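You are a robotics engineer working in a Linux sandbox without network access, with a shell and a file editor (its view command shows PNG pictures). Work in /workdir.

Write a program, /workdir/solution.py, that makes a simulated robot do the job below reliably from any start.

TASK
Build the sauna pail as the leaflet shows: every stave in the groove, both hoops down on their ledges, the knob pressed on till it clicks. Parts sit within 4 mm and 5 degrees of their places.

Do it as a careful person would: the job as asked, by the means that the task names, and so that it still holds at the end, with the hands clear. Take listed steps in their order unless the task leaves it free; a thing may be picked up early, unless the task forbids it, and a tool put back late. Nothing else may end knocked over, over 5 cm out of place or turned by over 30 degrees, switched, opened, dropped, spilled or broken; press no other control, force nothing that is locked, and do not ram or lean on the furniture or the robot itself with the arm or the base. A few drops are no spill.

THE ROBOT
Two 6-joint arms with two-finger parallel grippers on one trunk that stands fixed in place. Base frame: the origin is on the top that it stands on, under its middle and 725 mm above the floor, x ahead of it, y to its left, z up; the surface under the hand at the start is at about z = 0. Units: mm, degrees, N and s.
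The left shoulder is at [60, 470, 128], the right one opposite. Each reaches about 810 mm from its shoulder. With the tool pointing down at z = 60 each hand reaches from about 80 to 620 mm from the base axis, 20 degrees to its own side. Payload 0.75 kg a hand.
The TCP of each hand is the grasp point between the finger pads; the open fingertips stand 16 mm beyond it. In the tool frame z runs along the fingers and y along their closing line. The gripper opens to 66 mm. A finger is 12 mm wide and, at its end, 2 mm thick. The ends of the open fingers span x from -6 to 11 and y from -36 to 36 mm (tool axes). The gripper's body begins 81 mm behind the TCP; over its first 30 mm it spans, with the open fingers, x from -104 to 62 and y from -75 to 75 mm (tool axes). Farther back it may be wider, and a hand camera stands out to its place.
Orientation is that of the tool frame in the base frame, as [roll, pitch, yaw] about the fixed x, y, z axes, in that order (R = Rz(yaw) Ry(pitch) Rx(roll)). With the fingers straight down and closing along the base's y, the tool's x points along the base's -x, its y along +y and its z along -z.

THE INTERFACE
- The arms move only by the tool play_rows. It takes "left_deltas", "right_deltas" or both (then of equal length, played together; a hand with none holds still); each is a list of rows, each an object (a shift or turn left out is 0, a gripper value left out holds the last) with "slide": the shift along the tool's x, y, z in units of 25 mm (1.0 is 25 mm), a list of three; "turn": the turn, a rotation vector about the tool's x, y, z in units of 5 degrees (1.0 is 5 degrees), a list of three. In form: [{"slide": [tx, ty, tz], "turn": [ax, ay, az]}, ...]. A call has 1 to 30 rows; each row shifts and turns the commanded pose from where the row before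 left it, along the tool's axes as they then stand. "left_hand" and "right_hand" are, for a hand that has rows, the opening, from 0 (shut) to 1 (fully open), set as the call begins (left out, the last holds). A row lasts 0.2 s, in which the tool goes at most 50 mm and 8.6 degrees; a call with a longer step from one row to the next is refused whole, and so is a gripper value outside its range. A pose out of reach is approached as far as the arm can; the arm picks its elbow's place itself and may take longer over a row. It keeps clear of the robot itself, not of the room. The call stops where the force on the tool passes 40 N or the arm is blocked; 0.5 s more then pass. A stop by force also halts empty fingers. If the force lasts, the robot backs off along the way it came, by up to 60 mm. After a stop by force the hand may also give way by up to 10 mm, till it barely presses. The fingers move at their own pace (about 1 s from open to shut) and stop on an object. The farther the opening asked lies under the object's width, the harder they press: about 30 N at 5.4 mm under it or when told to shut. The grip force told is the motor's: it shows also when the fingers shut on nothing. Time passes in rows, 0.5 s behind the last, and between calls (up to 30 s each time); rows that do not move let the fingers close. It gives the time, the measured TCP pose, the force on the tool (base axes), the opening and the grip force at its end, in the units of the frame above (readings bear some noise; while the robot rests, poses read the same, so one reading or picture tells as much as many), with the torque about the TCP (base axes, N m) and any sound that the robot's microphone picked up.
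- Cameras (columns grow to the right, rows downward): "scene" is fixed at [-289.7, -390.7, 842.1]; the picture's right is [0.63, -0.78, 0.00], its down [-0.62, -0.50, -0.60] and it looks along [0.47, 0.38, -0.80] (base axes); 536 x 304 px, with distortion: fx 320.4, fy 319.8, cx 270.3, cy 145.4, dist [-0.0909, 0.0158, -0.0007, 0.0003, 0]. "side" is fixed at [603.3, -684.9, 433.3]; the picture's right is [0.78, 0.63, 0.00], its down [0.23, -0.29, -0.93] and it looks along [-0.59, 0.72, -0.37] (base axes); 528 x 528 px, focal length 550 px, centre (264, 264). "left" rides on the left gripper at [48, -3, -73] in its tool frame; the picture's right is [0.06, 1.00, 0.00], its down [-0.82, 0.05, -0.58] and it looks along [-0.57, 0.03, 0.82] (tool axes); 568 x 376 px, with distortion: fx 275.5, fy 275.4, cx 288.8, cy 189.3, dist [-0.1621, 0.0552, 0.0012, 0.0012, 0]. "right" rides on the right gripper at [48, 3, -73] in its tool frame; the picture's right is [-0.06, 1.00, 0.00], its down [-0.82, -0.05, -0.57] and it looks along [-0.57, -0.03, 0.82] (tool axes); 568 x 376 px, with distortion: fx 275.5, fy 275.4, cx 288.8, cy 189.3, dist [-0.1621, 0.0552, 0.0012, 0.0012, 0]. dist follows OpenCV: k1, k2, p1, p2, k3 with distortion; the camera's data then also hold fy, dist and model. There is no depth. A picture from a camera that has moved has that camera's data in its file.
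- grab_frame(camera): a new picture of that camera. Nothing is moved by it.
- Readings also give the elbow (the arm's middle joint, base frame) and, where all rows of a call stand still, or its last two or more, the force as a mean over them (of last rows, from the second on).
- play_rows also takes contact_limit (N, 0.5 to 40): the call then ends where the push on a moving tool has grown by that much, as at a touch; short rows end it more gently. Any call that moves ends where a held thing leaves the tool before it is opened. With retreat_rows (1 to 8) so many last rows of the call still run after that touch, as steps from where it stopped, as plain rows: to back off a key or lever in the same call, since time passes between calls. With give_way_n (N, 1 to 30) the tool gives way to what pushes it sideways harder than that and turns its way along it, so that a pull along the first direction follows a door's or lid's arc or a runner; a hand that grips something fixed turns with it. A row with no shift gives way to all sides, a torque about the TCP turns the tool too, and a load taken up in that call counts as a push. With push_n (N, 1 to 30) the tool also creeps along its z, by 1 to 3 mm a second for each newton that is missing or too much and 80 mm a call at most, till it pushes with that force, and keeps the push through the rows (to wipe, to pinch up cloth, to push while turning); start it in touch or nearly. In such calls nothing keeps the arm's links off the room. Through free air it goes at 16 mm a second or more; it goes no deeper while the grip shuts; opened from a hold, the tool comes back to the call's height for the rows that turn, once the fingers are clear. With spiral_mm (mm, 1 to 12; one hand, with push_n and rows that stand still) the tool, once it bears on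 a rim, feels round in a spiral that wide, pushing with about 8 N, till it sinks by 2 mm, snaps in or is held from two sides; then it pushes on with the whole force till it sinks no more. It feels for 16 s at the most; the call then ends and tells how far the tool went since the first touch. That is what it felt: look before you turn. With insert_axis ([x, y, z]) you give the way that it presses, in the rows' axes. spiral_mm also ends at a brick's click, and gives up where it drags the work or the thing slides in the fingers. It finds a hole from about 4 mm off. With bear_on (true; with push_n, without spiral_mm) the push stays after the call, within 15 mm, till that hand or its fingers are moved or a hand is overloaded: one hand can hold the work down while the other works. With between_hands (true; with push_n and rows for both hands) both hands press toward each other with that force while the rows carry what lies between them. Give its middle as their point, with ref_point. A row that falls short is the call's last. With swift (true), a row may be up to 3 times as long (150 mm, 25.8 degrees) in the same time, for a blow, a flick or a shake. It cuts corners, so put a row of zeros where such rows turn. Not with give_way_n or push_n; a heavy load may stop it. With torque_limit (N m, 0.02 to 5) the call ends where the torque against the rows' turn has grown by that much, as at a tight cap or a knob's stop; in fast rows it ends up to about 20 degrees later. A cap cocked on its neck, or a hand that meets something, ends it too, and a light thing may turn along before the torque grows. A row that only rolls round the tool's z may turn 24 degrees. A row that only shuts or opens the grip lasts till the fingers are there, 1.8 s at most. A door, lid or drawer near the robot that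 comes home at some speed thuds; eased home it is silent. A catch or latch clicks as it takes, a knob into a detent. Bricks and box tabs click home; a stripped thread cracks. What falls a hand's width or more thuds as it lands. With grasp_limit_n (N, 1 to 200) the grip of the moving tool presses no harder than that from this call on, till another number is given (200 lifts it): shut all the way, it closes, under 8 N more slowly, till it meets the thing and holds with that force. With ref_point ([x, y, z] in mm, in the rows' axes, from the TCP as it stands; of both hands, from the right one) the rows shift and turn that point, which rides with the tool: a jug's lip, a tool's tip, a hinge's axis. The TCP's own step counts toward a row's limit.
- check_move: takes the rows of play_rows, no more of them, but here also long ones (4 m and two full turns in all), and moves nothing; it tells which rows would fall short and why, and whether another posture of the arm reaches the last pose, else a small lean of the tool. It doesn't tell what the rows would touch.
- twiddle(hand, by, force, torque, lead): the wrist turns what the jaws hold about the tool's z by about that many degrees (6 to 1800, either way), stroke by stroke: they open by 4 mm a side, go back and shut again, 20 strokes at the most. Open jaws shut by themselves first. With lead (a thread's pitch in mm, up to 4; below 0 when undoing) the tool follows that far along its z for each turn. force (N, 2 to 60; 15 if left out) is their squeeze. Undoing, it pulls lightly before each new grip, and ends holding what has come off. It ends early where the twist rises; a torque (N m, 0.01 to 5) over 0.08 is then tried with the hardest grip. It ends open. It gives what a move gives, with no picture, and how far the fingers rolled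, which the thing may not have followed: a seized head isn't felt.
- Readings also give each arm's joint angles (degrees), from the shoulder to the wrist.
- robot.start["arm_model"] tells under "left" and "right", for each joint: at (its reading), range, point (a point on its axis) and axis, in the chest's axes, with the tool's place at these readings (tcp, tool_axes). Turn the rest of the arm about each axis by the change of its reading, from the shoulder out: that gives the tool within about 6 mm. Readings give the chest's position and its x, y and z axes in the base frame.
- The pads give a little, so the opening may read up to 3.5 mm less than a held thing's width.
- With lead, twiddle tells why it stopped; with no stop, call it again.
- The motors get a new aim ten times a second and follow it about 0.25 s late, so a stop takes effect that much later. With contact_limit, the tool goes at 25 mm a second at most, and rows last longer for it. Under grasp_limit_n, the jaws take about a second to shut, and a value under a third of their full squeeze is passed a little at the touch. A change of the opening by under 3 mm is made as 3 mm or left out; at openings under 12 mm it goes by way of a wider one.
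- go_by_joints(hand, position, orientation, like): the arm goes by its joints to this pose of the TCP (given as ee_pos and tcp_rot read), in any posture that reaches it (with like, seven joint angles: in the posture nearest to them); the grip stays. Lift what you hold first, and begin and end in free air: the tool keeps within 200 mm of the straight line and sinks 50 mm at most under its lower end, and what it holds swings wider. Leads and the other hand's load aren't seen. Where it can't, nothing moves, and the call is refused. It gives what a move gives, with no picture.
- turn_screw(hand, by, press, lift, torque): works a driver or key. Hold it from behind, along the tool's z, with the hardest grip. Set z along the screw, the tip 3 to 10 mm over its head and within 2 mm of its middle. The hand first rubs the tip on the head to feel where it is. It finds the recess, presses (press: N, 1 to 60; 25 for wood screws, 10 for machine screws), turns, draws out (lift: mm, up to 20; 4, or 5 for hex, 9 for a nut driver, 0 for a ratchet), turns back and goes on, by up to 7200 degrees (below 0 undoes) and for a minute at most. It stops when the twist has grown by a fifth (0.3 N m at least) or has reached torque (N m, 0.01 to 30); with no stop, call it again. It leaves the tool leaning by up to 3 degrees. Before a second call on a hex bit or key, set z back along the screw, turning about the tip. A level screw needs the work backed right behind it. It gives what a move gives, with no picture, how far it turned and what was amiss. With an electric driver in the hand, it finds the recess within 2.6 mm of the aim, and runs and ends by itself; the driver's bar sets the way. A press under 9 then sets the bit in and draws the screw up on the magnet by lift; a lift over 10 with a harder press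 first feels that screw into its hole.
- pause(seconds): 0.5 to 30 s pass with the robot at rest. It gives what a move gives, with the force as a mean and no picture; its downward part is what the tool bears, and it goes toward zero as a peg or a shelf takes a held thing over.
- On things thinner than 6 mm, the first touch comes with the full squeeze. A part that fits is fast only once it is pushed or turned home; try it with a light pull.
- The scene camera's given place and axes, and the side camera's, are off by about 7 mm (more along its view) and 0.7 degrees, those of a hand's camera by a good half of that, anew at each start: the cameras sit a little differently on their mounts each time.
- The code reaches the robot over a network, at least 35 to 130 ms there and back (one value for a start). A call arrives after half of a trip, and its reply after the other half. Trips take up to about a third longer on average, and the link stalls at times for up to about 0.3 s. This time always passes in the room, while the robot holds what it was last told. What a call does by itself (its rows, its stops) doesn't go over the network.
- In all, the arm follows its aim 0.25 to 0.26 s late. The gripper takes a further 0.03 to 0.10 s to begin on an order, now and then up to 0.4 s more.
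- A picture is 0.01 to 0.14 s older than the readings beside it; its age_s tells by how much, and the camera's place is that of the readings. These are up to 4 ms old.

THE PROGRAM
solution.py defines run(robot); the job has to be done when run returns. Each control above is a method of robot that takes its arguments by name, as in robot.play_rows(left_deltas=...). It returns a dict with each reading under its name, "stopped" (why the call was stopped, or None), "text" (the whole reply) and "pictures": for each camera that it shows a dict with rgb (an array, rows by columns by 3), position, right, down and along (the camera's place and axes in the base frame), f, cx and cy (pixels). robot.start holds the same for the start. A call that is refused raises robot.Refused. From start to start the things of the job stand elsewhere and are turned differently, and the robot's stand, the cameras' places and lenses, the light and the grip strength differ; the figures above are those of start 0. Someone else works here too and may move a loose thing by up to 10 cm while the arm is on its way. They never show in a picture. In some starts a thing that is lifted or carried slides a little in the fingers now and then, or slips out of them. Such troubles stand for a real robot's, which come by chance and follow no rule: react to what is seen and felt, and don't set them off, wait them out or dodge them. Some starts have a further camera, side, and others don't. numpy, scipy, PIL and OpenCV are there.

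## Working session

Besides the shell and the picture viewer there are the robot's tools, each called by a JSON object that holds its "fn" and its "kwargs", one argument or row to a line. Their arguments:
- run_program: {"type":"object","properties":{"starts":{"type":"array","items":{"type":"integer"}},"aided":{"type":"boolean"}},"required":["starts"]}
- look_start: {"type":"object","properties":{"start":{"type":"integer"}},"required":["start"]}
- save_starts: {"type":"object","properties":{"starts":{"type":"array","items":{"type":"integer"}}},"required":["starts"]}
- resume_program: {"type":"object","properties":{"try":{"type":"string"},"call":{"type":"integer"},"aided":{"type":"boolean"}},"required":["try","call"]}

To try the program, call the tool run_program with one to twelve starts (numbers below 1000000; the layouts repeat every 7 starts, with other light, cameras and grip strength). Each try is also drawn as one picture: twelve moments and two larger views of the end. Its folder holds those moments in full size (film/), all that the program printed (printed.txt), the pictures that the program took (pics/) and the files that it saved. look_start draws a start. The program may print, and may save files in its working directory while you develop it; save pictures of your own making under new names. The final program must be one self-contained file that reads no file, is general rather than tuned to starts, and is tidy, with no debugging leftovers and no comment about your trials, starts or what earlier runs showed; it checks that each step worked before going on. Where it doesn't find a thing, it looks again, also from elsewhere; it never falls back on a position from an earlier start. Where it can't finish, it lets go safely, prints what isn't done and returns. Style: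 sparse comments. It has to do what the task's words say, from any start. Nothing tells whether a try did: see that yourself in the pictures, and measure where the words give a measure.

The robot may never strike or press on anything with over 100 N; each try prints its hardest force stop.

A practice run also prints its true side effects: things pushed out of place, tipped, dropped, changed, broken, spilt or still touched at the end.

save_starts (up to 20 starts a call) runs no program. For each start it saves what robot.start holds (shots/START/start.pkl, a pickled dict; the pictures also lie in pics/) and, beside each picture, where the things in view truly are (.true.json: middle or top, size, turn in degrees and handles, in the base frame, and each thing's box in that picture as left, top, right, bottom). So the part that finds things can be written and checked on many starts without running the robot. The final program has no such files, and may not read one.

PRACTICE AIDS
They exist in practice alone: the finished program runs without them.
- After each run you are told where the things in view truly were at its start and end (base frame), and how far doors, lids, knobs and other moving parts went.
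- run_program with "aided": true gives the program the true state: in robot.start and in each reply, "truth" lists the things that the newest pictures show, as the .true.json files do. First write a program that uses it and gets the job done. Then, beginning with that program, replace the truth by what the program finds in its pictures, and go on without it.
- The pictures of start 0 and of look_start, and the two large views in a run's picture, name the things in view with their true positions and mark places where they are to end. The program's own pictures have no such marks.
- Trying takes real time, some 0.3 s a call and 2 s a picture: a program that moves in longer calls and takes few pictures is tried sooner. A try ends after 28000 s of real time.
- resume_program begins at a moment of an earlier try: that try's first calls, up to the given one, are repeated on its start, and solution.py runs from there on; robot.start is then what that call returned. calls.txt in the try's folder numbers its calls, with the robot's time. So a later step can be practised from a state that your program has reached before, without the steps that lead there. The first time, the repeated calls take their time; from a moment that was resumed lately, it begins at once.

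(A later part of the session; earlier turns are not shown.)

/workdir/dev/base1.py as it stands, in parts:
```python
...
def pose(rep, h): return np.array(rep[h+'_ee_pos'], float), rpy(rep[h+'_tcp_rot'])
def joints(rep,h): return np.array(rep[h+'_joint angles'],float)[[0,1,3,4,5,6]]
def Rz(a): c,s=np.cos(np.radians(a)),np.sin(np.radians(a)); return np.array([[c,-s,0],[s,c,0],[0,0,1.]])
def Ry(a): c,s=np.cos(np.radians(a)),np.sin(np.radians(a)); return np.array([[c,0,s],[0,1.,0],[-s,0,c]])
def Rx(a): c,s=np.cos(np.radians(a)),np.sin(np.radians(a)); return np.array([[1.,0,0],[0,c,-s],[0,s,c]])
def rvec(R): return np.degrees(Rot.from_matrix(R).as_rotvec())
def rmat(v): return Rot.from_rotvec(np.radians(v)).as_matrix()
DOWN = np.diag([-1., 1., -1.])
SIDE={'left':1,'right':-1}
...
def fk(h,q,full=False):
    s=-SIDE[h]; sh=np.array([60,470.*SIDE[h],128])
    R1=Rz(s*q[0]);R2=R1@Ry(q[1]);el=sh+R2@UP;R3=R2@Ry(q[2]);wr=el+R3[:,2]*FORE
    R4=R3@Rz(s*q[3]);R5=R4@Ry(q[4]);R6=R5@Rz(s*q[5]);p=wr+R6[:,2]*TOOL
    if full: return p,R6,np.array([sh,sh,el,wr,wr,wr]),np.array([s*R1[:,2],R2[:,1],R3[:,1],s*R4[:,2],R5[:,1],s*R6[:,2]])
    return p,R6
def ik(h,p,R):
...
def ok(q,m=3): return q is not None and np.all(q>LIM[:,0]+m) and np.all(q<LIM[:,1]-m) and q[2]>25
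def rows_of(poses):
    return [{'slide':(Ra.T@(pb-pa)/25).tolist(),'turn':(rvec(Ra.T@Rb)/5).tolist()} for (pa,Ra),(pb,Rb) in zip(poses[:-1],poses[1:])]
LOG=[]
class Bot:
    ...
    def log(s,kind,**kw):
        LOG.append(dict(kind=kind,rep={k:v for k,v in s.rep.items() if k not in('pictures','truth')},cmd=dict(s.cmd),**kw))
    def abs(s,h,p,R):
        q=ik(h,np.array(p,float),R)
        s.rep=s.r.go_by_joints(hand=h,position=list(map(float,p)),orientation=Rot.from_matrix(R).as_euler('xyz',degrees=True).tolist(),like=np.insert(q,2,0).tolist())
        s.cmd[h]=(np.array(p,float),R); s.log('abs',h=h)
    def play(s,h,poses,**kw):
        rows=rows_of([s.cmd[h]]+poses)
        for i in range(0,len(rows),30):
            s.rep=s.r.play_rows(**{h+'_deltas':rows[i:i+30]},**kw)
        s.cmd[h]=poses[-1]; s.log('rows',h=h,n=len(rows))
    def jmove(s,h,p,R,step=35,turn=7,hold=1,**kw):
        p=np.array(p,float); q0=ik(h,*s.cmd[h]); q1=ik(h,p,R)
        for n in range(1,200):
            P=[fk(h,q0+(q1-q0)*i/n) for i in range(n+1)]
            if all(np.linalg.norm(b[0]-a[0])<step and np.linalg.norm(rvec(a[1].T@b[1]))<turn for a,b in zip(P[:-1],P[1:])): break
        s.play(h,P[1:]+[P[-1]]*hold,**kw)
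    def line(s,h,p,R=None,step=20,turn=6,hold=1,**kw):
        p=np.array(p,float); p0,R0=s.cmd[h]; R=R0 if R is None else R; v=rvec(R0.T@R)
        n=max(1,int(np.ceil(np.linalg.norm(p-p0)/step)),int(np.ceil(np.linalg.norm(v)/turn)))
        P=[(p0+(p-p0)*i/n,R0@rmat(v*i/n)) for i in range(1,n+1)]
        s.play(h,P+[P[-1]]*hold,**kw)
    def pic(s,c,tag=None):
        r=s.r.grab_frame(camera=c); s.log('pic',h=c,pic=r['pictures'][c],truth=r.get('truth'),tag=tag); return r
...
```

```bash
cd /workdir; cat > dev/vis1.py <<'EOF'
import numpy as np, cv2
from scipy.optimize import least_squares
from scipy.ndimage import map_coordinates
from base1 import *
class Cam:
    def __init__(s,pic):
        s.rgb=np.asarray(pic['rgb']); s.f=pic['f']; s.fy=pic.get('fy',s.f); s.cx=pic['cx']; s.cy=pic['cy']
        s.k=np.array(pic.get('dist',np.zeros(5)),float)
        s.p=np.array(pic['position'],float); s.R=Rot.from_matrix(np.array([pic['right'],pic['down'],pic['along']],float).T).as_matrix()
    def proj(s,X,p=None,R=None):
        p=s.p if p is None else p; R=s.R if R is None else R
        c=(np.asarray(X,float)-p)@R; z=np.maximum(c[...,2],1); x=c[...,0]/z; y=c[...,1]/z; r=np.minimum(x*x+y*y,3); k=s.k
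        d=1+r*(k[0]+r*(k[1]+r*k[4]))
        return np.stack([s.cx+s.f*(x*d+2*k[2]*x*y+k[3]*(r+2*x*x)), s.cy+s.fy*(y*d+k[2]*(r+2*y*y)+2*k[3]*x*y)],-1)
    def ray(s,uv,R=None):
        R=s.R if R is None else R
        K=np.array([[s.f,0,s.cx],[0,s.fy,s.cy],[0,0,1]])
        n=cv2.undistortPointsIter(np.asarray(uv,float).reshape(-1,1,2),K,s.k,None,None,(3,30,1e-9)).reshape(-1,2)
        return np.c_[n,np.ones(len(n))]@R.T
    def onz(s,uv,z):
        d=s.ray(uv); return s.p+d*((z-s.p[2])/d[:,2])[:,None]
def samp(img,uv): return map_coordinates(img,[uv[...,1],uv[...,0]],order=1,mode='nearest')
def polygon(c,yaw,a,z,n=8):
    P=[];N=[]
    for k in range(12):
        t=np.radians(yaw+30*k); r=np.array([np.cos(t),np.sin(t),0]); u=np.array([-r[1],r[0],0])
        for s in np.linspace(-.8,.8,n): P.append([c[0],c[1],z]+r*a+u*s*a*np.tan(np.radians(15))); N.append(u)
    return np.array(P),np.array(N)
def circle(c,r,z,n=90):
    t=np.arange(n)*2*np.pi/n
    return np.c_[c[0]+r*np.cos(t),c[1]+r*np.sin(t),np.full(n,z)],np.c_[-np.sin(t),np.cos(t),0*t]
def normals(cam,P,T,p=None,R=None):
    uv=cam.proj(P,p,R); t=cam.proj(P+T*.5,p,R)-uv; t/=np.linalg.norm(t,axis=1)[:,None]+1e-9
    return uv,np.c_[-t[:,1],t[:,0]]
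def search(img,uv,n,w,sign=1):
    s=np.arange(-w-1,w+1.01,.5); pr=samp(img,uv[:,None]+n[:,None]*s[None,:,None])
    g=(pr[:,:-4]-pr[:,4:])*sign; i=np.clip(g.argmax(1),1,g.shape[1]-2); j=np.arange(len(i))
    a,b,c=g[j,i-1],g[j,i],g[j,i+1]; den=np.minimum(a-2*b+c,-1e-6); d=s[i+2]+.5*np.clip(.5*(a-c)/den,-1,1)
    return d,b,samp(img,uv+n*(d-3)[:,None]),samp(img,uv+n*(d+3)[:,None])
EOF
cat > dev/a1.py <<'EOF'
import sys,pickle; sys.path.insert(0,'/workdir/dev')
from vis1 import *
def fit(cam,c,yaw,a=76,z=28):
    g=cv2.GaussianBlur(cam.rgb.astype(np.float32)[...,1],(0,0),.7)
    P,T=polygon(c,yaw,a,z)
    uv,n=normals(cam,P,T)
    m=(g>140)&(cam.rgb[...,0].astype(int)-cam.rgb[...,2]>20)
    m=cv2.GaussianBlur(m.astype(np.float32),(0,0),3)
    best=max(((samp(m,uv-n*6+[dx,dy])-samp(m,uv+n*6+[dx,dy])).mean(),dx,dy) for dx in range(-45,46,3) for dy in range(-45,46,3))
    p=cam.p.copy(); R=cam.R@rmat(np.degrees([best[2]/cam.f,-best[1]/cam.f,0]))
    for w in [12,8,4,2,2]:
        uv,n=normals(cam,P,T,p,R); d,b,i,o=search(g,uv,n,w)
        r=cv2.GaussianBlur(cam.rgb.astype(np.float32),(0,0),1)
        out=np.stack([samp(r[...,k],uv+n*(d+3)[:,None]) for k in range(3)],1)
        k=(b>25)&(i>120)&(uv[:,0]>3)&(uv[:,0]<564)&(uv[:,1]>3)&(uv[:,1]<372)&(out[:,0]-out[:,2]>4)
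        if k.sum()<25: return None
        m_=(uv+n*d[:,None])[k]
        f=lambda x: np.r_[((cam.proj(P[k],p+x[:3],rmat(x[3:])@R)-m_)*n[k]).sum(1),(p+x[:3]-cam.p)/100,rvec(rmat(x[3:])@R@cam.R.T)/20]
        s=least_squares(f,np.zeros(6),loss='cauchy',f_scale=w/5,x_scale=[1,1,1,.2,.2,.2]); p=p+s.x[:3]; R=rmat(s.x[3:])@R
    return p,R,P[k],m_,n[k],s.fun[:-6]
if __name__=='__main__':
  for run in sys.argv[1:]:
    L=pickle.load(open(run+'/log.pkl','rb')); out=[];ims=[]
    for e in L:
        if e['kind']!='pic': continue
        t=[x for x in (e['truth']['things'] if isinstance(e['truth'],dict) else e['truth']) if x['name']=='pail bottom']
        if not t: continue
        cam=Cam(e['pic']); r=fit(cam,t[0]['centre'],t[0]['yaw'])
        if r is None: print('fail');continue
        p,R=r[:2]; q=joints(e['rep'],e['h'])
        print(e['h'],q.round(0),'n',len(r[2]),'rms %.2f'%np.sqrt(np.median(r[5]**2)),'dp',p-cam.p,'dR',rvec(R@cam.R.T))
        out.append(dict(e=e,fit=r,c=t[0]['centre'],yaw=t[0]['yaw']))
        im=cv2.resize(cam.rgb,None,fx=3,fy=3,interpolation=cv2.INTER_CUBIC)
        for X in [polygon(t[0]['centre'],t[0]['yaw'],76,28)[0],circle(t[0]['centre'],95,32)[0]]:
            for u in cam.proj(X,p,R): cv2.circle(im,tuple((u*3+1).round().astype(int).tolist()),1,(0,0,255),-1)
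        ims.append(im)
    pickle.dump(out,open(run+'/fits.pkl','wb'))
    cv2.imwrite('/workdir/pics/m.png',np.vstack([ims[1],ims[8]])[:,300:1400,::-1])
EOF
python3 dev/a1.py runs/004_start0 | head -32
```

```text
left [77. 19. 70.  0. 90. 76.] n 87 rms 0.06 dp [1.29 7.91 8.93] dR [ 2.86  0.37 -6.88]
left [75. 10. 85.  4. 76. 99.] n 86 rms 0.06 dp [0.94 6.54 7.1 ] dR [ 2.74 -0.48 -7.01]
left [ 77.  14.  77.   2.  81. 107.] n 96 rms 0.05 dp [0.6  5.57 6.87] dR [ 2.97 -0.52 -6.9 ]
left [ 63.   7.  84.  16.  75. 117.] n 92 rms 0.05 dp [2.5  7.17 6.86] dR [ 1.16 -0.96 -7.3 ]
left [ 55.  10.  88.  27.  71. 127.] n 96 rms 0.06 dp [1.73 1.73 8.1 ] dR [ 0.76 -1.51 -7.63]
left [  57.   34.   50.   20.   98. -171.] n 96 rms 0.06 dp [10.91 -1.36  4.49] dR [ 0.61  0.78 -7.67]
left [  61.   14.   74.    9.   81. -150.] n 96 rms 0.04 dp [12.35  1.79  5.32] dR [ 2.01  0.29 -7.43]
left [  57.   30.   58.   14.   95. -128.] n 96 rms 0.06 dp [14.3   2.47  5.02] dR [ 0.77  1.24 -7.38]
left [ 68.   9.  87.  -1.  73. -92.] n 90 rms 0.06 dp [14.4   7.32  6.38] dR [ 2.69  0.55 -6.89]
left [ 70.  16.  69.  -6.  89. -99.] n 96 rms 0.07 dp [14.27  6.66  7.98] dR [ 2.99  1.15 -6.45]
left [  54.   21.   63.   16.   92. -137.] n 96 rms 0.05 dp [14.06  2.66  4.94] dR [ 0.85  0.67 -7.54]
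left [  57.   32.   53.   16.   93. -156.] n 96 rms 0.05 dp [12.09 -0.37  4.57] dR [ 0.97  0.74 -7.56]
left [  71.   19.   69.   -1.   79. -164.] n 89 rms 0.07 dp [8.31 0.5  5.85] dR [ 3.31 -0.13 -6.6 ]
left [ 58.  22.  67.  23.  82. 156.] n 96 rms 0.06 dp [7.02 0.02 6.3 ] dR [ 0.87 -0.6  -7.64]
left [ 63.  11.  90.  17.  66. 138.] n 80 rms 0.05 dp [1.44 1.67 6.45] dR [ 1.74 -1.23 -7.48]
left [ 59.  31.  46.  21. 105. 120.] n 82 rms 0.05 dp [1.2  3.33 9.85] dR [ 0.49 -0.32 -7.43]
left [64. 12. 85. 16. 75. 95.] n 75 rms 0.05 dp [3.3  6.62 7.65] dR [ 1.1  -0.14 -7.48]
left [57. 11. 88. 25. 76. 65.] n 83 rms 0.06 dp [2.73 8.71 8.71] dR [ 0.25 -0.52 -7.51]
left [67. 12. 83. 12. 80. 55.] n 92 rms 0.06 dp [3.33 9.37 9.65] dR [ 1.8  -0.01 -7.48]
left [62.  3. 95. 19. 78. 26.] n 89 rms 0.06 dp [ 5.16 13.97  8.92] dR [ 0.44 -0.32 -7.51]
left [73. -1. 94.  2. 81. 18.] n 86 rms 0.04 dp [ 6.4  15.    9.89] dR [ 2.23 -0.   -6.98]
left [ 66.  26.  56.   7. 105. -11.] n 95 rms 0.07 dp [ 8.78 12.11 11.91] dR [ 1.08  1.05 -7.22]
left [ 66.  29.  56.   3. 105. -33.] n 91 rms 0.06 dp [11.1  11.33 11.29] dR [ 1.13  1.73 -6.93]
left [ 65.  33.  52.   6. 112. -24.] n 89 rms 0.07 dp [10.56 10.7  12.1 ] dR [ 0.67  2.26 -6.66]
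left [72. 12. 84.  1. 82.  4.] n 87 rms 0.07 dp [ 7.06 13.47  9.55] dR [ 2.16  0.36 -6.92]
left [66. 12. 80. 10. 87. 20.] n 91 rms 0.06 dp [ 4.94 12.65 10.36] dR [ 1.48  0.1  -7.29]
left [ 70.  29.  53.   7. 106.  47.] n 90 rms 0.03 dp [ 3.9   7.84 12.08] dR [ 1.83  1.14 -7.09]
left [72. 12. 82. 12. 82. 70.] n 88 rms 0.06 dp [2.46 9.32 9.11] dR [ 1.59 -0.   -7.36]
right [77. 26. 60. -0. 96. 77.] n 78 rms 0.06 dp [ 9.58 -7.6   1.7 ] dR [-0.96  3.47 -1.17]
right [57. 18. 75. 20. 83. 81.] n 62 rms 0.07 dp [ 8.85 -7.33  3.94] dR [ 0.18  3.38 -1.01]
right [ 70.  14.  82.   4.  71. 120.] n 61 rms 0.06 dp [12.76 -9.67 -0.83] dR [-0.57  4.14 -1.68]
right [ 74.  27.  55.  -2.  87. 149.] n 94 rms 0.05 dp [10.11 -9.41 -1.95] dR [-1.13  3.4  -1.15]
```

View /workdir/pics/m.png

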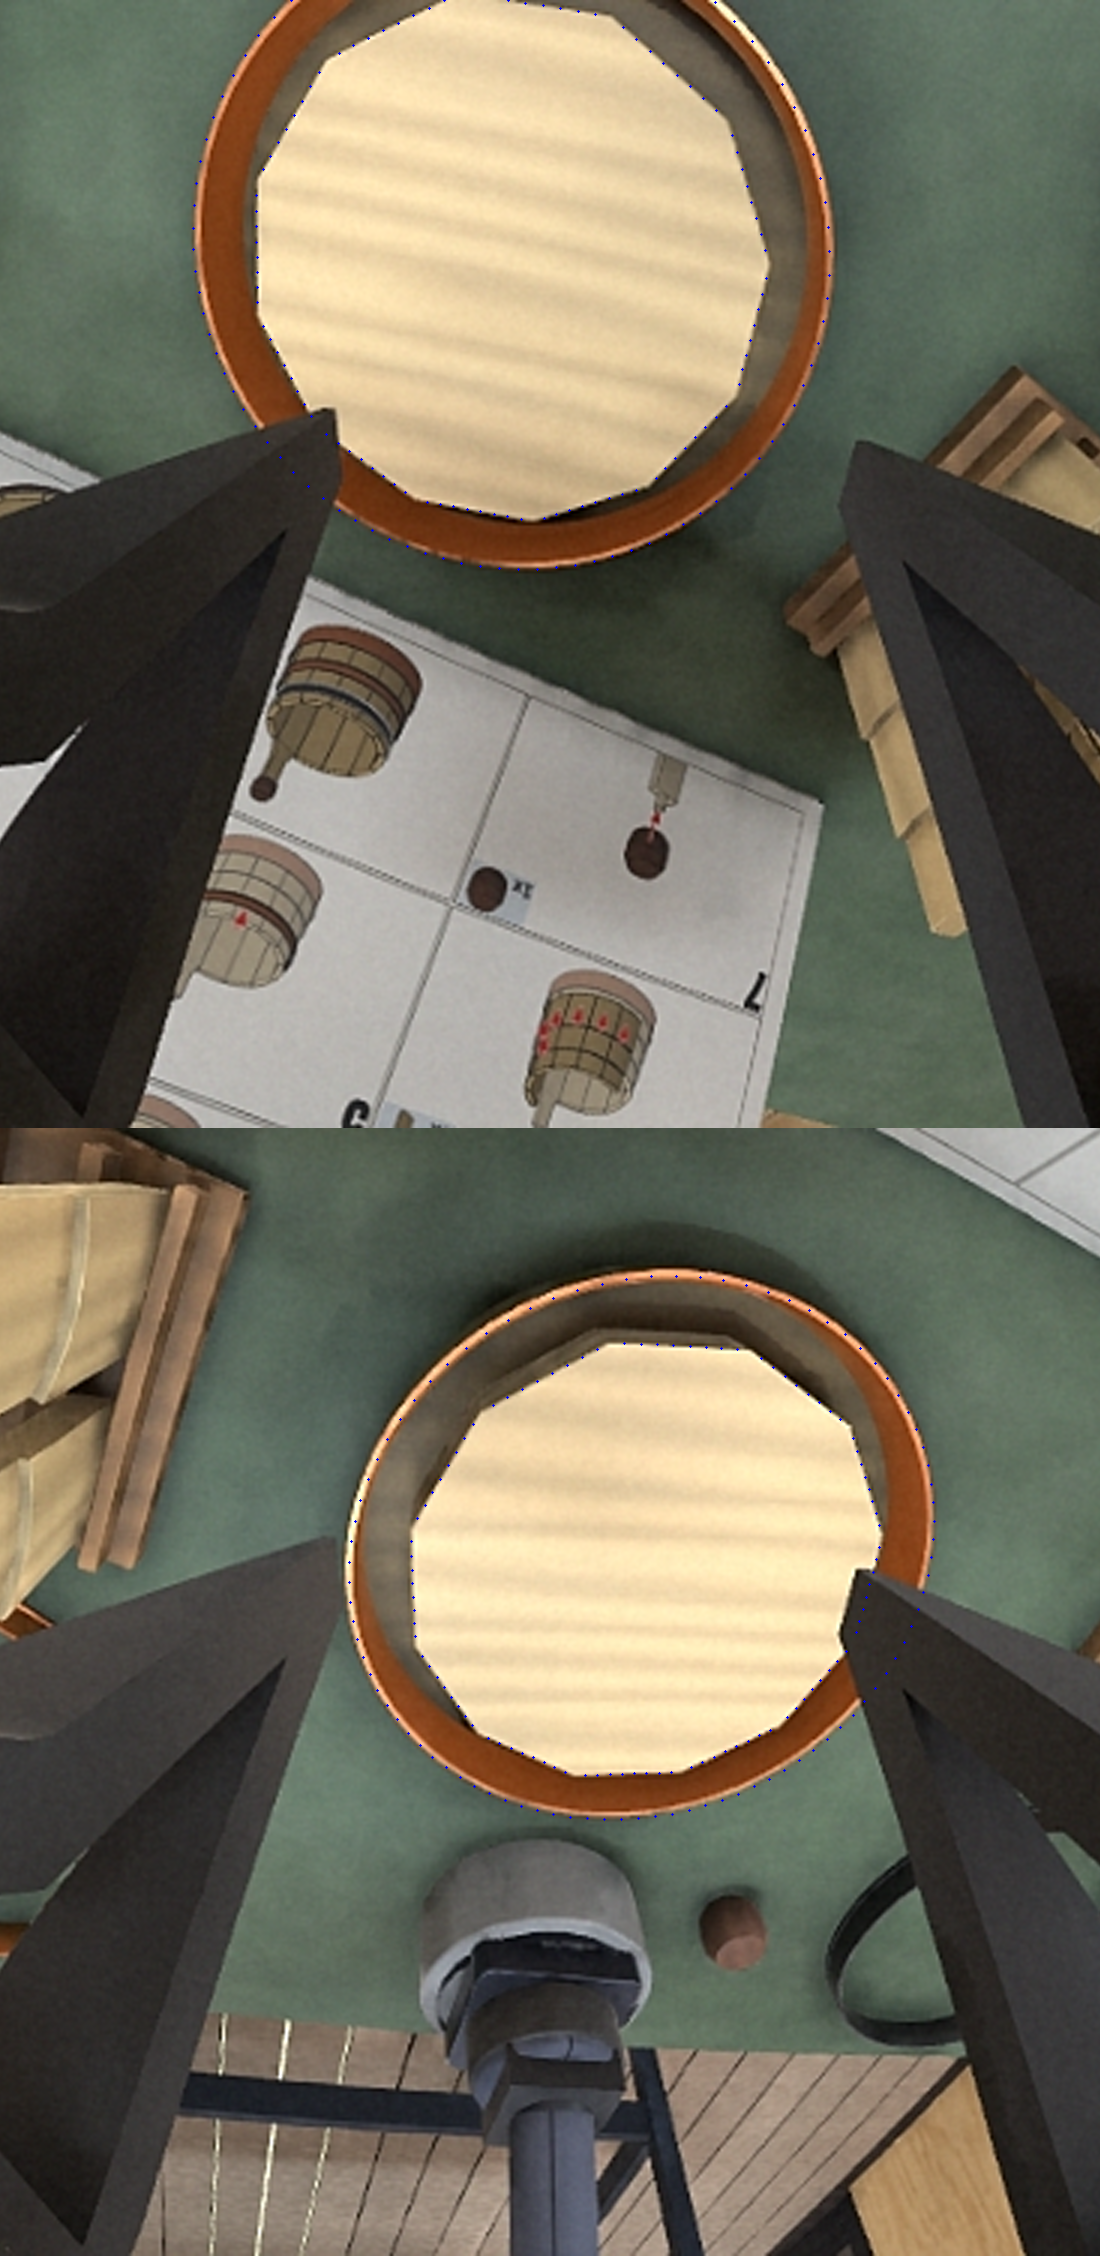

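```bash
cd /workdir; python3 dev/a1.py runs/004_start2 > /dev/null; cat > dev/a2.py <<'EOF'
import sys,pickle; sys.path.insert(0,'/workdir/dev')
from vis1 import *
def tau(h,rep):
    q=joints(rep,h); p,R,P,A=fk(h,q,True); F=np.array(rep[h+'_force']);T=np.array(rep[h+'_ft_torque'])
    return np.array([A[i]@(np.cross((p-P[i])/1000,F)+T) for i in range(6)])
def grav(h,q):
    p,R,P,A=fk(h,q,True)
    m=[(1,.5*(P[1]+P[2]),.8),(2,.4*P[2]+.6*P[3],.75),(4,P[3]+R[:,2]*90,.8)]
    return np.array([sum(A[i]@np.cross((c-P[i])/1000,[0,0,-9.81*w]) for j,c,w in m if j>=i or (j==4 and i<5)) for i in range(6)])
for run in sys.argv[1:]:
  F=pickle.load(open(run+'/fits.pkl','rb'))
  for h in ['left','right']:
    D=[f for f in F if f['e']['h']==h]
    Q=np.array([joints(f['e']['rep'],h) for f in D]); G=np.array([grav(h,q) for q in Q]); T=np.array([tau(h,f['e']['rep']) for f in D])
    cams=[Cam(f['e']['pic']) for f in D]
    rel=[]
    for f,c,q in zip(D,cams,Q):
        p,R=pose(f['e']['rep'],h); p2,R2=fk(h,q); rel.append(np.r_[R.T@(c.p-p),rvec(R.T@c.R),p2-p,rvec(R2@R.T)])
    rel=np.array(rel); print(h,'mount',rel.mean(0),rel.std(0))
    mp=rel.mean(0)[:3]; mR=rmat(rel.mean(0)[3:6])
    for mode in ['off','off+g','off+g+t','off+g+t+base']:
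        def res(x):
            out=[]
            for f,q,g,t in zip(D,Q,G,T):
                p,R=fk(h,q+x[:6]+x[12:18]*g*('g' in mode)+x[18:24]*np.tanh(t/np.array([1,1,1,.1,.1,.05]))*('t' in mode))
                cp=p+R@(mp+x[6:9]); cR=R@mR@rmat(x[9:12])
                if 'base' in mode:
                    B=rmat([x[28],x[29],0]); sh=np.array([60,470*SIDE[h],0]); cp=sh+B@(cp-sh)+x[25:28]; cR=B@cR
                c=np.array([*f['c'][:2],28.]); fp=c+(f['fit'][0]-c)*(1+x[24]/100)
                out.append(np.r_[cR.T@(c-cp)-f['fit'][1].T@(c-fp), 3*rvec(cR@f['fit'][1].T)])
            return np.r_[np.ravel(out),x*.03]
        s=least_squares(res,np.zeros(30)); r=s.fun[:-30].reshape(-1,6)/[1,1,1,3,3,3]
        print(' ',mode,'rms',r.std(0),'off',s.x[:6],'mount',s.x[6:12]); 
        if 'g' in mode: print('       g',s.x[12:18],'t',s.x[18:24],'sc',s.x[24:])
EOF
python3 dev/a2.py runs/004_start0 runs/004_start2
```

```text
left mount [ 47.63  -2.92 -72.18 -28.08 -26.44  83.59   0.01  -0.01  -0.1   -0.01  -0.01  -0.05] [0.31 0.26 0.16 0.04 0.04 0.04 0.25 0.18 0.25 0.06 0.06 0.05]
  off rms [0.48 0.51 0.46 0.26 0.28 0.09] off [-0.89  0.86 -0.88 -0.15  2.91 -4.02] mount [ 4.32  0.13 -3.89 -0.41 -1.92  3.16]
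  off+g rms [0.45 0.4  0.31 0.29 0.26 0.08] off [-0.88  1.15 -2.59 -0.17  3.01 -4.02] mount [ 4.26  0.16 -3.53 -0.4  -1.92  3.14]
       g [-0.   -0.04  0.43 -0.09 -0.16  0.  ] t [0. 0. 0. 0. 0. 0.] sc [-2.51  0.    0.    0.    0.    0.  ]
  off+g+t rms [0.46 0.41 0.3  0.27 0.26 0.09] off [-0.89  1.11 -3.03 -0.14  3.03 -4.02] mount [ 4.3   0.16 -3.36 -0.4  -1.92  3.15]
       g [ 0.   -0.03  0.54  0.05 -0.15 -0.  ] t [ 0.03  0.08 -0.08  0.02  0.06  0.03] sc [-2.53  0.    0.    0.    0.    0.  ]
  off+g+t+base rms [0.33 0.3  0.22 0.17 0.23 0.08] off [ 0.38 -0.43 -1.54 -0.29  3.02 -2.98] mount [ 4.54 -0.89 -4.37 -0.39 -1.87  2.93]
       g [ 0.    0.01  0.33  0.06 -0.16 -0.  ] t [-0.    0.05 -0.04  0.    0.04  0.01] sc [-2.26  9.74  0.83 -3.74  0.23  0.32]
right mount [ 47.63   2.73 -72.45 -26.88 -28.52  90.17   0.02   0.03  -0.08   0.03  -0.     0.03] [0.79 0.8  0.18 0.03 0.04 0.04 0.27 0.24 0.27 0.06 0.05 0.06]
  off rms [0.37 0.34 0.4  0.11 0.17 0.09] off [-1.84 -0.48  0.85  3.12  1.61  0.34] mount [-4.12  0.98  6.   -0.12  0.24 -0.65]
  off+g rms [0.36 0.31 0.37 0.11 0.18 0.09] off [-1.86 -0.64  2.08  3.13  1.68  0.34] mount [-4.04  0.98  6.45 -0.1   0.24 -0.66]
       g [-0.    0.02 -0.35  0.2   0.64  0.  ] t [0. 0. 0. 0. 0. 0.] sc [-2.28  0.    0.    0.    0.    0.  ]
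  off+g+t rms [0.35 0.27 0.36 0.11 0.18 0.09] off [-1.83 -0.5   1.64  3.12  1.62  0.36] mount [-4.32  0.98  6.88 -0.09  0.24 -0.65]
       g [ 0.    0.   -0.22  0.12  0.62 -0.  ] t [ 0.   -0.01  0.04 -0.02 -0.01 -0.01] sc [-2.6  0.   0.   0.   0.   0. ]
  off+g+t+base rms [0.31 0.27 0.28 0.1  0.15 0.08] off [-1.21 -0.07  1.06  3.25  1.88  0.84] mount [-3.92  1.4   4.17 -0.09  0.22 -0.47]
       g [-0.   -0.02 -0.17 -0.11  0.26 -0.  ] t [ 0.01 -0.01  0.04 -0.01 -0.03 -0.01] sc [-2.26  5.59 -2.45 -3.49  0.14 -0.26]
left mount [ 47.55  -2.87 -72.24 -28.07 -26.46  83.59   0.07   0.01  -0.02  -0.01  -0.01  -0.04] [0.27 0.45 0.17 0.05 0.04 0.04 0.31 0.27 0.3  0.07 0.06 0.04]
  off rms [1.11 1.19 0.74 0.18 0.25 0.12] off [-1.05 -1.66  2.63  5.01 -2.8   0.79] mount [ 4.21 -0.39 -6.51 -0.08  0.4  -0.58]
  off+g rms [0.5  0.53 0.55 0.21 0.26 0.1 ] off [-1.19 -3.85  3.11  5.24 -2.07  0.9 ] mount [ 4.09 -0.53 -0.81  0.13  0.37 -0.54]
       g [-0.    0.24 -0.3   2.82  2.44  0.  ] t [0. 0. 0. 0. 0. 0.] sc [-0.63  0.    0.    0.    0.    0.  ]
  off+g+t rms [0.52 0.45 0.51 0.2  0.25 0.1 ] off [-1.17 -3.7   3.19  5.22 -2.2   0.89] mount [ 4.36 -0.53 -1.94  0.12  0.38 -0.55]
       g [ 0.    0.22 -0.28  2.68  2.31  0.  ] t [-0.01 -0.14  0.26 -0.03 -0.15 -0.05] sc [-0.42  0.    0.    0.    0.    0.  ]
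  off+g+t+base rms [0.31 0.29 0.32 0.16 0.21 0.09] off [-1.44 -0.38  1.02  5.41 -2.01  0.81] mount [ 4.   -0.56 -5.96  0.01  0.34 -0.42]
       g [ 0.    0.02 -0.22  0.86  1.26 -0.  ] t [-0.01 -0.1   0.19 -0.03 -0.12 -0.04] sc [-1.02 -3.86  5.84  0.28  0.16 -0.34]
right mount [ 47.33   2.81 -72.31 -26.87 -28.52  90.16  -0.02  -0.01  -0.14  -0.01  -0.01   0.05] [0.73 0.75 0.3  0.06 0.06 0.04 0.29 0.15 0.27 0.07 0.05 0.05]
  off rms [0.43 0.35 0.47 0.28 0.33 0.12] off [ 0.47  0.5   0.23 -1.61 -0.46  1.2 ] mount [ 0.17 -1.49 -3.26 -0.04 -1.52  1.91]
  off+g rms [0.44 0.34 0.38 0.28 0.32 0.11] off [ 0.46  0.5  -1.9  -1.59 -0.25  1.2 ] mount [ 0.14 -1.49 -1.86 -0.01 -1.52  1.91]
       g [-0.   -0.01  0.52  0.42  0.13  0.  ] t [0. 0. 0. 0. 0. 0.] sc [-1.87  0.    0.    0.    0.    0.  ]
  off+g+t rms [0.4  0.33 0.38 0.29 0.32 0.11] off [ 0.46  0.46 -2.14 -1.59 -0.17  1.2 ] mount [ 0.16 -1.52 -1.54 -0.01 -1.53  1.93]
       g [ 0.   -0.    0.57  0.56  0.19  0.  ] t [ 0.04  0.04 -0.04 -0.01  0.02 -0.  ] sc [-1.85  0.    0.    0.    0.    0.  ]
  off+g+t+base rms [0.29 0.19 0.37 0.28 0.28 0.1 ] off [-0.11 -1.94 -0.47 -1.28 -0.14  0.77] mount [ 0.36 -1.86 -4.58 -0.03 -1.47  1.81]
       g [-0.    0.03  0.22 -0.31 -0.19 -0.  ] t [ 0.03  0.01 -0.01  0.01 -0.    0.01] sc [-1.48 -3.57 -0.98 -2.74 -1.89  0.32]
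```

```bash
cd /workdir; cat dev/base1.py > solution.py; cat >> solution.py <<'EOF'

def run(robot):
    b=Bot(robot)
    rng=np.random.default_rng(1)
    K=[]
    try:
      for h in ['left','right']:
        o='right' if h=='left' else 'left'
        b.abs(o,[330,400*SIDE[o],300],DOWN)
        b.abs(h,[220,120*SIDE[h],260],DOWN)
        b.line(h,[220,40*SIDE[h],200])
        for yaw in range(-90,211,30):
          for y in [-60,0,60]:
            for z in [140,240]:
                R=Rz(yaw*SIDE[h])@DOWN
                p0,R0=b.cmd[h]
                P=[(np.array([230,y,z*1.]),Rz(yaw*SIDE[h]/2)@DOWN),(np.array([200,y,z*1.]),R)]+[(np.array([x,y,z*1.]),R) for x in range(160,-1,-8)]
                r=robot.check_move(**{h+'_deltas':rows_of([b.cmd[h]]+P)})
                K.append((h,yaw,y,z,{k:v for k,v in r.items() if k!='truth'}))
        for k in range(16):
            while True:
                p=np.array([rng.uniform(170,300),SIDE[h]*rng.uniform(-30,330),rng.uniform(130,290)]); R=Rz(rng.uniform(-60,60)*1)@Ry(rng.uniform(-10,10))@Rx(rng.uniform(-10,10))@DOWN
                if abs(p[1])>70 and p[2]<260: continue
                if ok(ik(h,p,R),8): break
            if abs(p[1])>70 or abs(b.cmd[h][0][1])>70:
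                b.line(h,[220,90*SIDE[h],265],DOWN,step=35)
            b.jmove(h,p,R); b.line(h,p,R,hold=3)
            for j in range(6):
                q=ik(h,*b.cmd[h])+rng.uniform(-1,1,6)*rng.choice([.5,1.5])
                b.play(h,[fk(h,q)]*3)
        b.line(h,[220,100*SIDE[h],265],DOWN)
    finally:
        pickle.dump(LOG, open('log.pkl','wb')); pickle.dump(K, open('K.pkl','wb'))
EOF
```

```text
(no output)
```

{"fn": "run_program", "kwargs": {
  "starts": [0,13]
}}

```text
start 0: the program ran to its end; ended at 383 s after 413 calls; force stops 0; side effects: none; picture: runs/005_start0/film.png
truly, at the start (base frame, mm): pail bottom middle [186.0, 13.0, 16.0], turned -77.0 degrees; handle stave middle [258.0, 278.0, 111.0], turned -101.0 degrees; stave middle [249.0, 229.0, 76.0], turned -101.0 degrees; stave middle [239.0, 180.0, 76.0], turned -101.0 degrees; stave middle [199.0, 289.0, 76.0], turned -101.0 degrees; stave middle [190.0, 240.0, 76.0], turned -101.0 degrees; stave middle [180.0, 191.0, 76.0], turned -101.0 degrees; stave middle [247.0, -223.0, 76.0], turned -97.0 degrees; stave middle [241.0, -272.0, 76.0], turned -97.0 degrees; stave middle [235.0, -322.0, 76.0], turned -97.0 degrees; stave middle [188.0, -215.0, 76.0], turned -97.0 degrees; stave middle [182.0, -265.0, 76.0], turned -97.0 degrees; stave middle [175.0, -314.0, 76.0], turned -97.0 degrees; copper hoop middle [38.0, 254.0, 9.0], turned -89.0 degrees; black hoop middle [23.0, -251.0, 9.0], turned -84.0 degrees; grip knob middle [18.0, -95.0, 14.0], turned -94.0 degrees
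truly, at the end (base frame, mm): pail bottom middle [186.0, 13.0, 16.0], turned -77.0 degrees; handle stave middle [258.0, 278.0, 111.0], turned -101.0 degrees; stave middle [249.0, 229.0, 76.0], turned -101.0 degrees; stave middle [239.0, 180.0, 76.0], turned -101.0 degrees; stave middle [199.0, 289.0, 76.0], turned -101.0 degrees; stave middle [190.0, 240.0, 76.0], turned -101.0 degrees; stave middle [180.0, 191.0, 76.0], turned -101.0 degrees; stave middle [247.0, -223.0, 76.0], turned -97.0 degrees; stave middle [241.0, -272.0, 76.0], turned -97.0 degrees; stave middle [235.0, -322.0, 76.0], turned -97.0 degrees; stave middle [188.0, -215.0, 76.0], turned -97.0 degrees; stave middle [182.0, -265.0, 76.0], turned -97.0 degrees; stave middle [175.0, -314.0, 76.0], turned -97.0 degrees; copper hoop middle [38.0, 254.0, 9.0], turned -89.0 degrees; black hoop middle [23.0, -251.0, 9.0], turned -84.0 degrees; grip knob middle [18.0, -95.0, 14.0], turned -94.0 degrees

start 13: the program ran to its end; ended at 383 s after 413 calls; force stops 0; side effects: none; picture: runs/005_start13/film.png
truly, at the start (base frame, mm): pail bottom middle [162.0, -15.0, 16.0], turned -88.0 degrees; handle stave middle [264.0, 226.0, 111.0], turned -95.0 degrees; stave middle [260.0, 176.0, 76.0], turned -95.0 degrees; stave middle [256.0, 126.0, 76.0], turned -95.0 degrees; stave middle [204.0, 231.0, 76.0], turned -95.0 degrees; stave middle [200.0, 181.0, 76.0], turned -95.0 degrees; stave middle [196.0, 131.0, 76.0], turned -95.0 degrees; stave middle [238.0, -197.0, 76.0], turned -91.0 degrees; stave middle [238.0, -247.0, 76.0], turned -91.0 degrees; stave middle [237.0, -297.0, 76.0], turned -91.0 degrees; stave middle [178.0, -197.0, 76.0], turned -91.0 degrees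; stave middle [178.0, -247.0, 76.0], turned -91.0 degrees; stave middle [177.0, -297.0, 76.0], turned -91.0 degrees; copper hoop middle [23.0, 238.0, 9.0], turned -97.0 degrees; black hoop middle [23.0, -262.0, 9.0], turned -93.0 degrees; grip knob middle [30.0, -118.0, 14.0], turned -83.0 degrees
truly, at the end (base frame, mm): pail bottom middle [162.0, -15.0, 16.0], turned -88.0 degrees; handle stave middle [264.0, 226.0, 111.0], turned -95.0 degrees; stave middle [260.0, 176.0, 76.0], turned -95.0 degrees; stave middle [256.0, 126.0, 76.0], turned -95.0 degrees; stave middle [204.0, 231.0, 76.0], turned -95.0 degrees; stave middle [200.0, 181.0, 76.0], turned -95.0 degrees; stave middle [196.0, 131.0, 76.0], turned -95.0 degrees; stave middle [238.0, -197.0, 76.0], turned -91.0 degrees; stave middle [238.0, -247.0, 76.0], turned -91.0 degrees; stave middle [237.0, -297.0, 76.0], turned -91.0 degrees; stave middle [178.0, -197.0, 76.0], turned -91.0 degrees; stave middle [178.0, -247.0, 76.0], turned -91.0 degrees; stave middle [177.0, -297.0, 76.0], turned -91.0 degrees; copper hoop middle [23.0, 238.0, 9.0], turned -97.0 degrees; black hoop middle [23.0, -262.0, 9.0], turned -93.0 degrees; grip knob middle [30.0, -118.0, 14.0], turned -83.0 degrees
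```

```bash
cd /workdir; cat > dev/a3.py <<'EOF'
import sys,pickle,re; sys.path.insert(0,'/workdir/dev')
from vis1 import *
K=pickle.load(open('runs/005_start0/K.pkl','rb'))
print(K[0][4]); print(K[20][4]['text'][:600])
xs=[230,200]+list(range(160,-1,-8))
import collections
T=collections.defaultdict(list)
for h,yaw,y,z,r in K:
    m=re.findall(r'row (\d+): ([^;]*);',r['text'])
    m=[(int(a),w) for a,w in m if int(a)>1]
    T[h,yaw].append('%4d%s'%(xs[m[0][0]-1],m[0][1][:1] if 'body' not in m[0][1] else ' ') if m else '  ok ')
print('cols: y=-60 z140,240 | y=0 | y=60')
for k,v in T.items(): print(k,*v)
EOF
python3 dev/a3.py
```

```text
{'stopped': None, 'text': "left hand would fall short: row 3, 4, 5, 6, 7, 8, 9, 10, 11, 12, 13, 14, 15, 16, 17, 18, 19, 20, 21, 22, 23 (row 3: the arm would meet the robot's body; short by 25.0 mm and 0.0 degrees; no clear posture reaches the last pose from here)", 'left hand would fall short': "row 3, 4, 5, 6, 7, 8, 9, 10, 11, 12, 13, 14, 15, 16, 17, 18, 19, 20, 21, 22, 23 (row 3: the arm would meet the robot's body; short by 25.0 mm and 0.0 degrees; no clear posture reaches the last pose from here)", 'pictures': {}}
left hand would fall short: row 3, 4, 5, 6, 7, 8, 9, 10, 11, 12, 13, 14, 15, 16, 17, 18, 19, 20, 21, 22, 23 (row 3: the arm would meet the robot's body; short by 10.0 mm and 0.0 degrees; no clear posture reaches the last pose from here)
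cols: y=-60 z140,240 | y=0 | y=60
('left', -90)  160    ok   160   160   152   152 
('left', -60)  160    ok   160   160   152   152 
('left', -30)  160    ok   160   160   152   152 
('left', 0)  160    ok   160   160   152   152 
('left', 30)  160    ok   160   160   152   152 
('left', 60)  160    ok   160   160   152   152 
('left', 90)  160    ok   160   160   152   152 
('left', 120)  200j   ok   200j  200j  200j  200j
('left', 150)  200j   ok   200j  200j  200j  200j
('left', 180)  200j   ok   200j  200j  200j  200j
('left', 210)  200j   ok   200j  200j  200j  200j
('right', -90)  152   152   160   160   160    ok 
('right', -60)  152   152   160   160   160    ok 
('right', -30)  152   152   160   160   160    ok 
('right', 0)  152   152   160   160   160    ok 
('right', 30)  152   152   160   160   160    ok 
('right', 60)  152   152   160   160   160    ok 
('right', 90)  152   152   160   160   160    ok 
('right', 120)  200j  200j  200j  200j  200j   ok 
('right', 150)  200j  200j  200j  200j  200j   ok 
('right', 180)  200j  200j  200j  200j  200j   ok 
('right', 210)  200j  200j  200j  200j  200j   ok 
```

```bash
cd /workdir; cat > dev/a4.py <<'EOF'
import sys,pickle,re; sys.path.insert(0,'/workdir/dev')
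from vis1 import *
import matplotlib; matplotlib.use('Agg'); import matplotlib.pyplot as plt
def tau(h,rep):
    q=joints(rep,h); p,R,P,A=fk(h,q,True); F=np.array(rep[h+'_force']);T=np.array(rep[h+'_ft_torque'])
    return np.array([A[i]@(np.cross((p-P[i])/1000,F)+T) for i in range(6)])
def gb(h,q):
    p,R,P,A=fk(h,q,True); z=np.array([0,0,-1.])
    return np.array([[A[i]@np.cross(v,z)*(i<=j) for v,j in [((P[2]-P[1])/300,1),((P[3]-P[2])/300,2),(R[:,2],5),(R[:,0],5)]] for i in range(6)])
fig,ax=plt.subplots(4,6,figsize=(18,10));k=0
for run in sys.argv[1:]:
  L=pickle.load(open(run+'/log.pkl','rb'))
  print([l for e in L for l in e['rep']['text'].split('\n') if 'reach' in l][:3])
  for h in ['left','right']:
    D=[e for e in L if e['h']==h]
    Q=np.array([joints(e['rep'],h) for e in D]); C=np.array([ik(h,*e['cmd'][h]) for e in D]); T=np.array([tau(h,e['rep']) for e in D]); G=np.array([gb(h,q) for q in Q])
    for j in range(6):
        A=np.c_[T[:,j],G[:,j],np.ones(len(Q))]; y=(Q-C)[:,j]; x=np.linalg.solve(A.T@A+1e-4*np.eye(6),A.T@y)
        print(run[-7:],h,j,'coef',x,'rms %.3f'%(y-A@x).std(),'tau rng',np.percentile(T[:,j],[5,95]))
        ax[k,j].scatter((Q[1:]-Q[:-1])[:,j].clip(-2,2),(y-A[:,1:]@x[1:])[1:],s=8,c=G[1:,j,0]*.6+G[1:,j,1])
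    k+=1
plt.tight_layout();plt.savefig('pics/m.png',dpi=80)
EOF
python3 dev/a4.py runs/005_start0 runs/005_start13
```

```text
Traceback (most recent call last):
  File "/workdir/dev/a4.py", line 3, in <module>
    import matplotlib; matplotlib.use('Agg'); import matplotlib.pyplot as plt
    ^^^^^^^^^^^^^^^^^
ModuleNotFoundError: No module named 'matplotlib'
```

```bash
cd /workdir; cat > dev/plot.py <<'EOF'
import numpy as np, cv2
def scatter(panels,out='/workdir/pics/m.png',cols=6,w=280,h=200):
    rows=(len(panels)+cols-1)//cols; im=np.full((rows*h,cols*w,3),255,np.uint8)
    for k,p in enumerate(panels):
        t,x,y=p[:3]; c=p[3] if len(p)>3 else np.zeros(len(x)); ox,oy=k%cols*w,k//cols*h
        x=np.asarray(x,float);y=np.asarray(y,float);c=np.asarray(c,float)
        cc=cv2.applyColorMap((255*(c-c.min())/(np.ptp(c)+1e-9)).astype(np.uint8)[:,None],cv2.COLORMAP_JET)[:,0]
        X=lambda v:int(ox+10+(w-20)*(v-x.min())/(np.ptp(x)+1e-9));Y=lambda v:int(oy+h-15-(h-35)*(v-y.min())/(np.ptp(y)+1e-9))
        cv2.rectangle(im,(ox,oy),(ox+w-1,oy+h-1),(200,200,200))
        if y.min()<0<y.max(): cv2.line(im,(ox,Y(0)),(ox+w,Y(0)),(200,200,200))
        if x.min()<0<x.max(): cv2.line(im,(X(0),oy),(X(0),oy+h),(200,200,200))
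        for a,b,d in zip(x,y,cc): cv2.circle(im,(X(a),Y(b)),2,d.tolist(),-1)
        cv2.putText(im,'%s y %.2f..%.2f'%(t,y.min(),y.max()),(ox+3,oy+12),0,.42,(0,0,0));cv2.putText(im,'x %.2f..%.2f'%(x.min(),x.max()),(ox+3,oy+h-3),0,.4,(0,0,0))
    cv2.imwrite(out,im)
EOF
sed -i 's/^import matplotlib.*/from plot import scatter/; s/^fig,ax=.*/PP=[];k=0/; s/        ax\[k,j\].scatter.*/        PP.append((h+str(j),(Q[1:]-Q[:-1])[:,j].clip(-2,2),(y-A[:,1:]@x[1:])[1:],G[1:,j,0]*.6+G[1:,j,1]))/; s/^plt.tight.*/scatter(PP)/' dev/a4.py; python3 dev/a4.py runs/005_start0 runs/005_start13
cat dev/base1.py > solution.py; cat >> solution.py <<'EOF'
import re
def run(robot):
    b=Bot(robot)
    h='right'
    b.abs('left',[330,400,300],DOWN)
    b.abs(h,[220,-220,250],DOWN)
    out=[]
    for tilt in [0,25]:
      for z in [15,60,120,240]:
        row=[]
        for y in [-330,-270,-200,-120,-60,0,60]:
            R=Ry(tilt)@DOWN
            xs=[230,210]+list(range(190,-90,-10))
            P=[(np.array([x,y,z*1.]),R) for x in xs]
            r=robot.check_move(**{h+'_deltas':rows_of([b.cmd[h]]+P)})
            m=re.findall(r'row (\d+): ([^;]*);',r['text']); out.append(r['text'])
            row.append('%4d%s'%(xs[int(m[0][0])-1],m[0][1][:1] if 'body' not in m[0][1] else ' ') if m else '  ok ')
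        print(tilt,z,*row)
    for p in [(75,-27,60),(0,-117,20),(60,-130,20),(23,-170,20),(110,-260,20)]:
        r=robot.check_move(**{h+'_deltas':rows_of([b.cmd[h],(np.array(p,float),DOWN)])}); print(p,r['text'])
    pickle.dump(out,open('K.pkl','wb'))
EOF
```

```text
["left hand out of reach, approached as far as the arm can: row 3 (row 3: the arm would meet the robot's body; short by 13.0 mm and 2.0 degrees)", "right hand out of reach, approached as far as the arm can: row 12 (row 12: the arm would meet the robot's body; short by 6.0 mm and 5.0 degrees)", "right hand out of reach, approached as far as the arm can: row 1 (row 1: the arm would meet the robot's body; short by 8.0 mm and 3.0 degrees)"]
_start0 left 0 coef [ 0.07  0.    0.    0.    0.   -2.24] rms 1.576 tau rng [-0.68  0.58]
_start0 left 1 coef [  0.17  -2.45  43.43   1.9   -0.4  -41.52] rms 1.183 tau rng [-1.85  2.28]
_start0 left 2 coef [  0.11   0.   -36.01  -1.31   0.78  36.68] rms 0.862 tau rng [-4.47  4.74]
_start0 left 3 coef [-0.01  0.    0.   -3.56  0.56  1.53] rms 0.680 tau rng [-0.3   0.33]
_start0 left 4 coef [-0.05  0.    0.    3.12 -0.02 -0.35] rms 0.582 tau rng [-3.14  3.43]
_start0 left 5 coef [-6.14  0.    0.    0.    4.98 -3.35] rms 1.961 tau rng [-0.05  0.06]
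_start0 right 0 coef [ 0.17  0.    0.    0.    0.   -0.09] rms 0.349 tau rng [-0.7   0.83]
_start0 right 1 coef [  0.03   0.05  33.21  -0.62  -1.09 -32.18] rms 0.942 tau rng [-2.62  3.64]
_start0 right 2 coef [  0.07   0.   -26.42   1.07   0.36  26.75] rms 0.623 tau rng [-5.75  6.66]
_start0 right 3 coef [ 0.22  0.    0.    2.1  -0.01  0.17] rms 0.243 tau rng [-0.36  0.3 ]
_start0 right 4 coef [-0.02  0.    0.    0.16 -0.01 -0.12] rms 0.726 tau rng [-4.3   5.05]
_start0 right 5 coef [ 5.3   0.    0.   -0.    2.69  0.38] rms 1.332 tau rng [-0.06  0.07]
["left hand out of reach, approached as far as the arm can: row 3 (row 3: the arm would meet the robot's body; short by 13.0 mm and 2.0 degrees)", "right hand out of reach, approached as far as the arm can: row 12 (row 12: the arm would meet the robot's body; short by 6.0 mm and 5.0 degrees)", "right hand out of reach, approached as far as the arm can: row 1 (row 1: the arm would meet the robot's body; short by 8.0 mm and 3.0 degrees)"]
start13 left 0 coef [-0.19  0.    0.    0.    0.   -2.29] rms 1.620 tau rng [-0.69  0.52]
start13 left 1 coef [  0.13  -2.5   43.36  -0.19  -0.63 -41.74] rms 1.272 tau rng [-1.87  2.2 ]
start13 left 2 coef [  0.16   0.   -21.99   0.47   0.81  22.96] rms 0.889 tau rng [-4.14  4.91]
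start13 left 3 coef [ 0.25  0.    0.   -3.48  0.56  1.51] rms 0.642 tau rng [-0.26  0.33]
start13 left 4 coef [-0.1   0.    0.    2.09  0.12 -0.28] rms 0.553 tau rng [-3.24  3.42]
start13 left 5 coef [-4.25  0.    0.    0.    5.22 -3.41] rms 1.981 tau rng [-0.06  0.05]
start13 right 0 coef [ 0.15  0.    0.    0.    0.   -0.11] rms 0.363 tau rng [-0.79  0.79]
start13 right 1 coef [  0.01  -0.23  25.03   0.2   -1.   -23.87] rms 0.928 tau rng [-2.37  3.4 ]
start13 right 2 coef [  0.04   0.   -24.14   1.85   0.21  24.46] rms 0.787 tau rng [-5.82  6.07]
start13 right 3 coef [ 0.23  0.    0.    2.07 -0.08  0.17] rms 0.256 tau rng [-0.3   0.29]
start13 right 4 coef [ 0.02  0.    0.    0.33 -0.06 -0.15] rms 0.776 tau rng [-4.46  4.77]
start13 right 5 coef [5.06 0.   0.   0.   2.8  0.42] rms 1.385 tau rng [-0.06  0.06]
```

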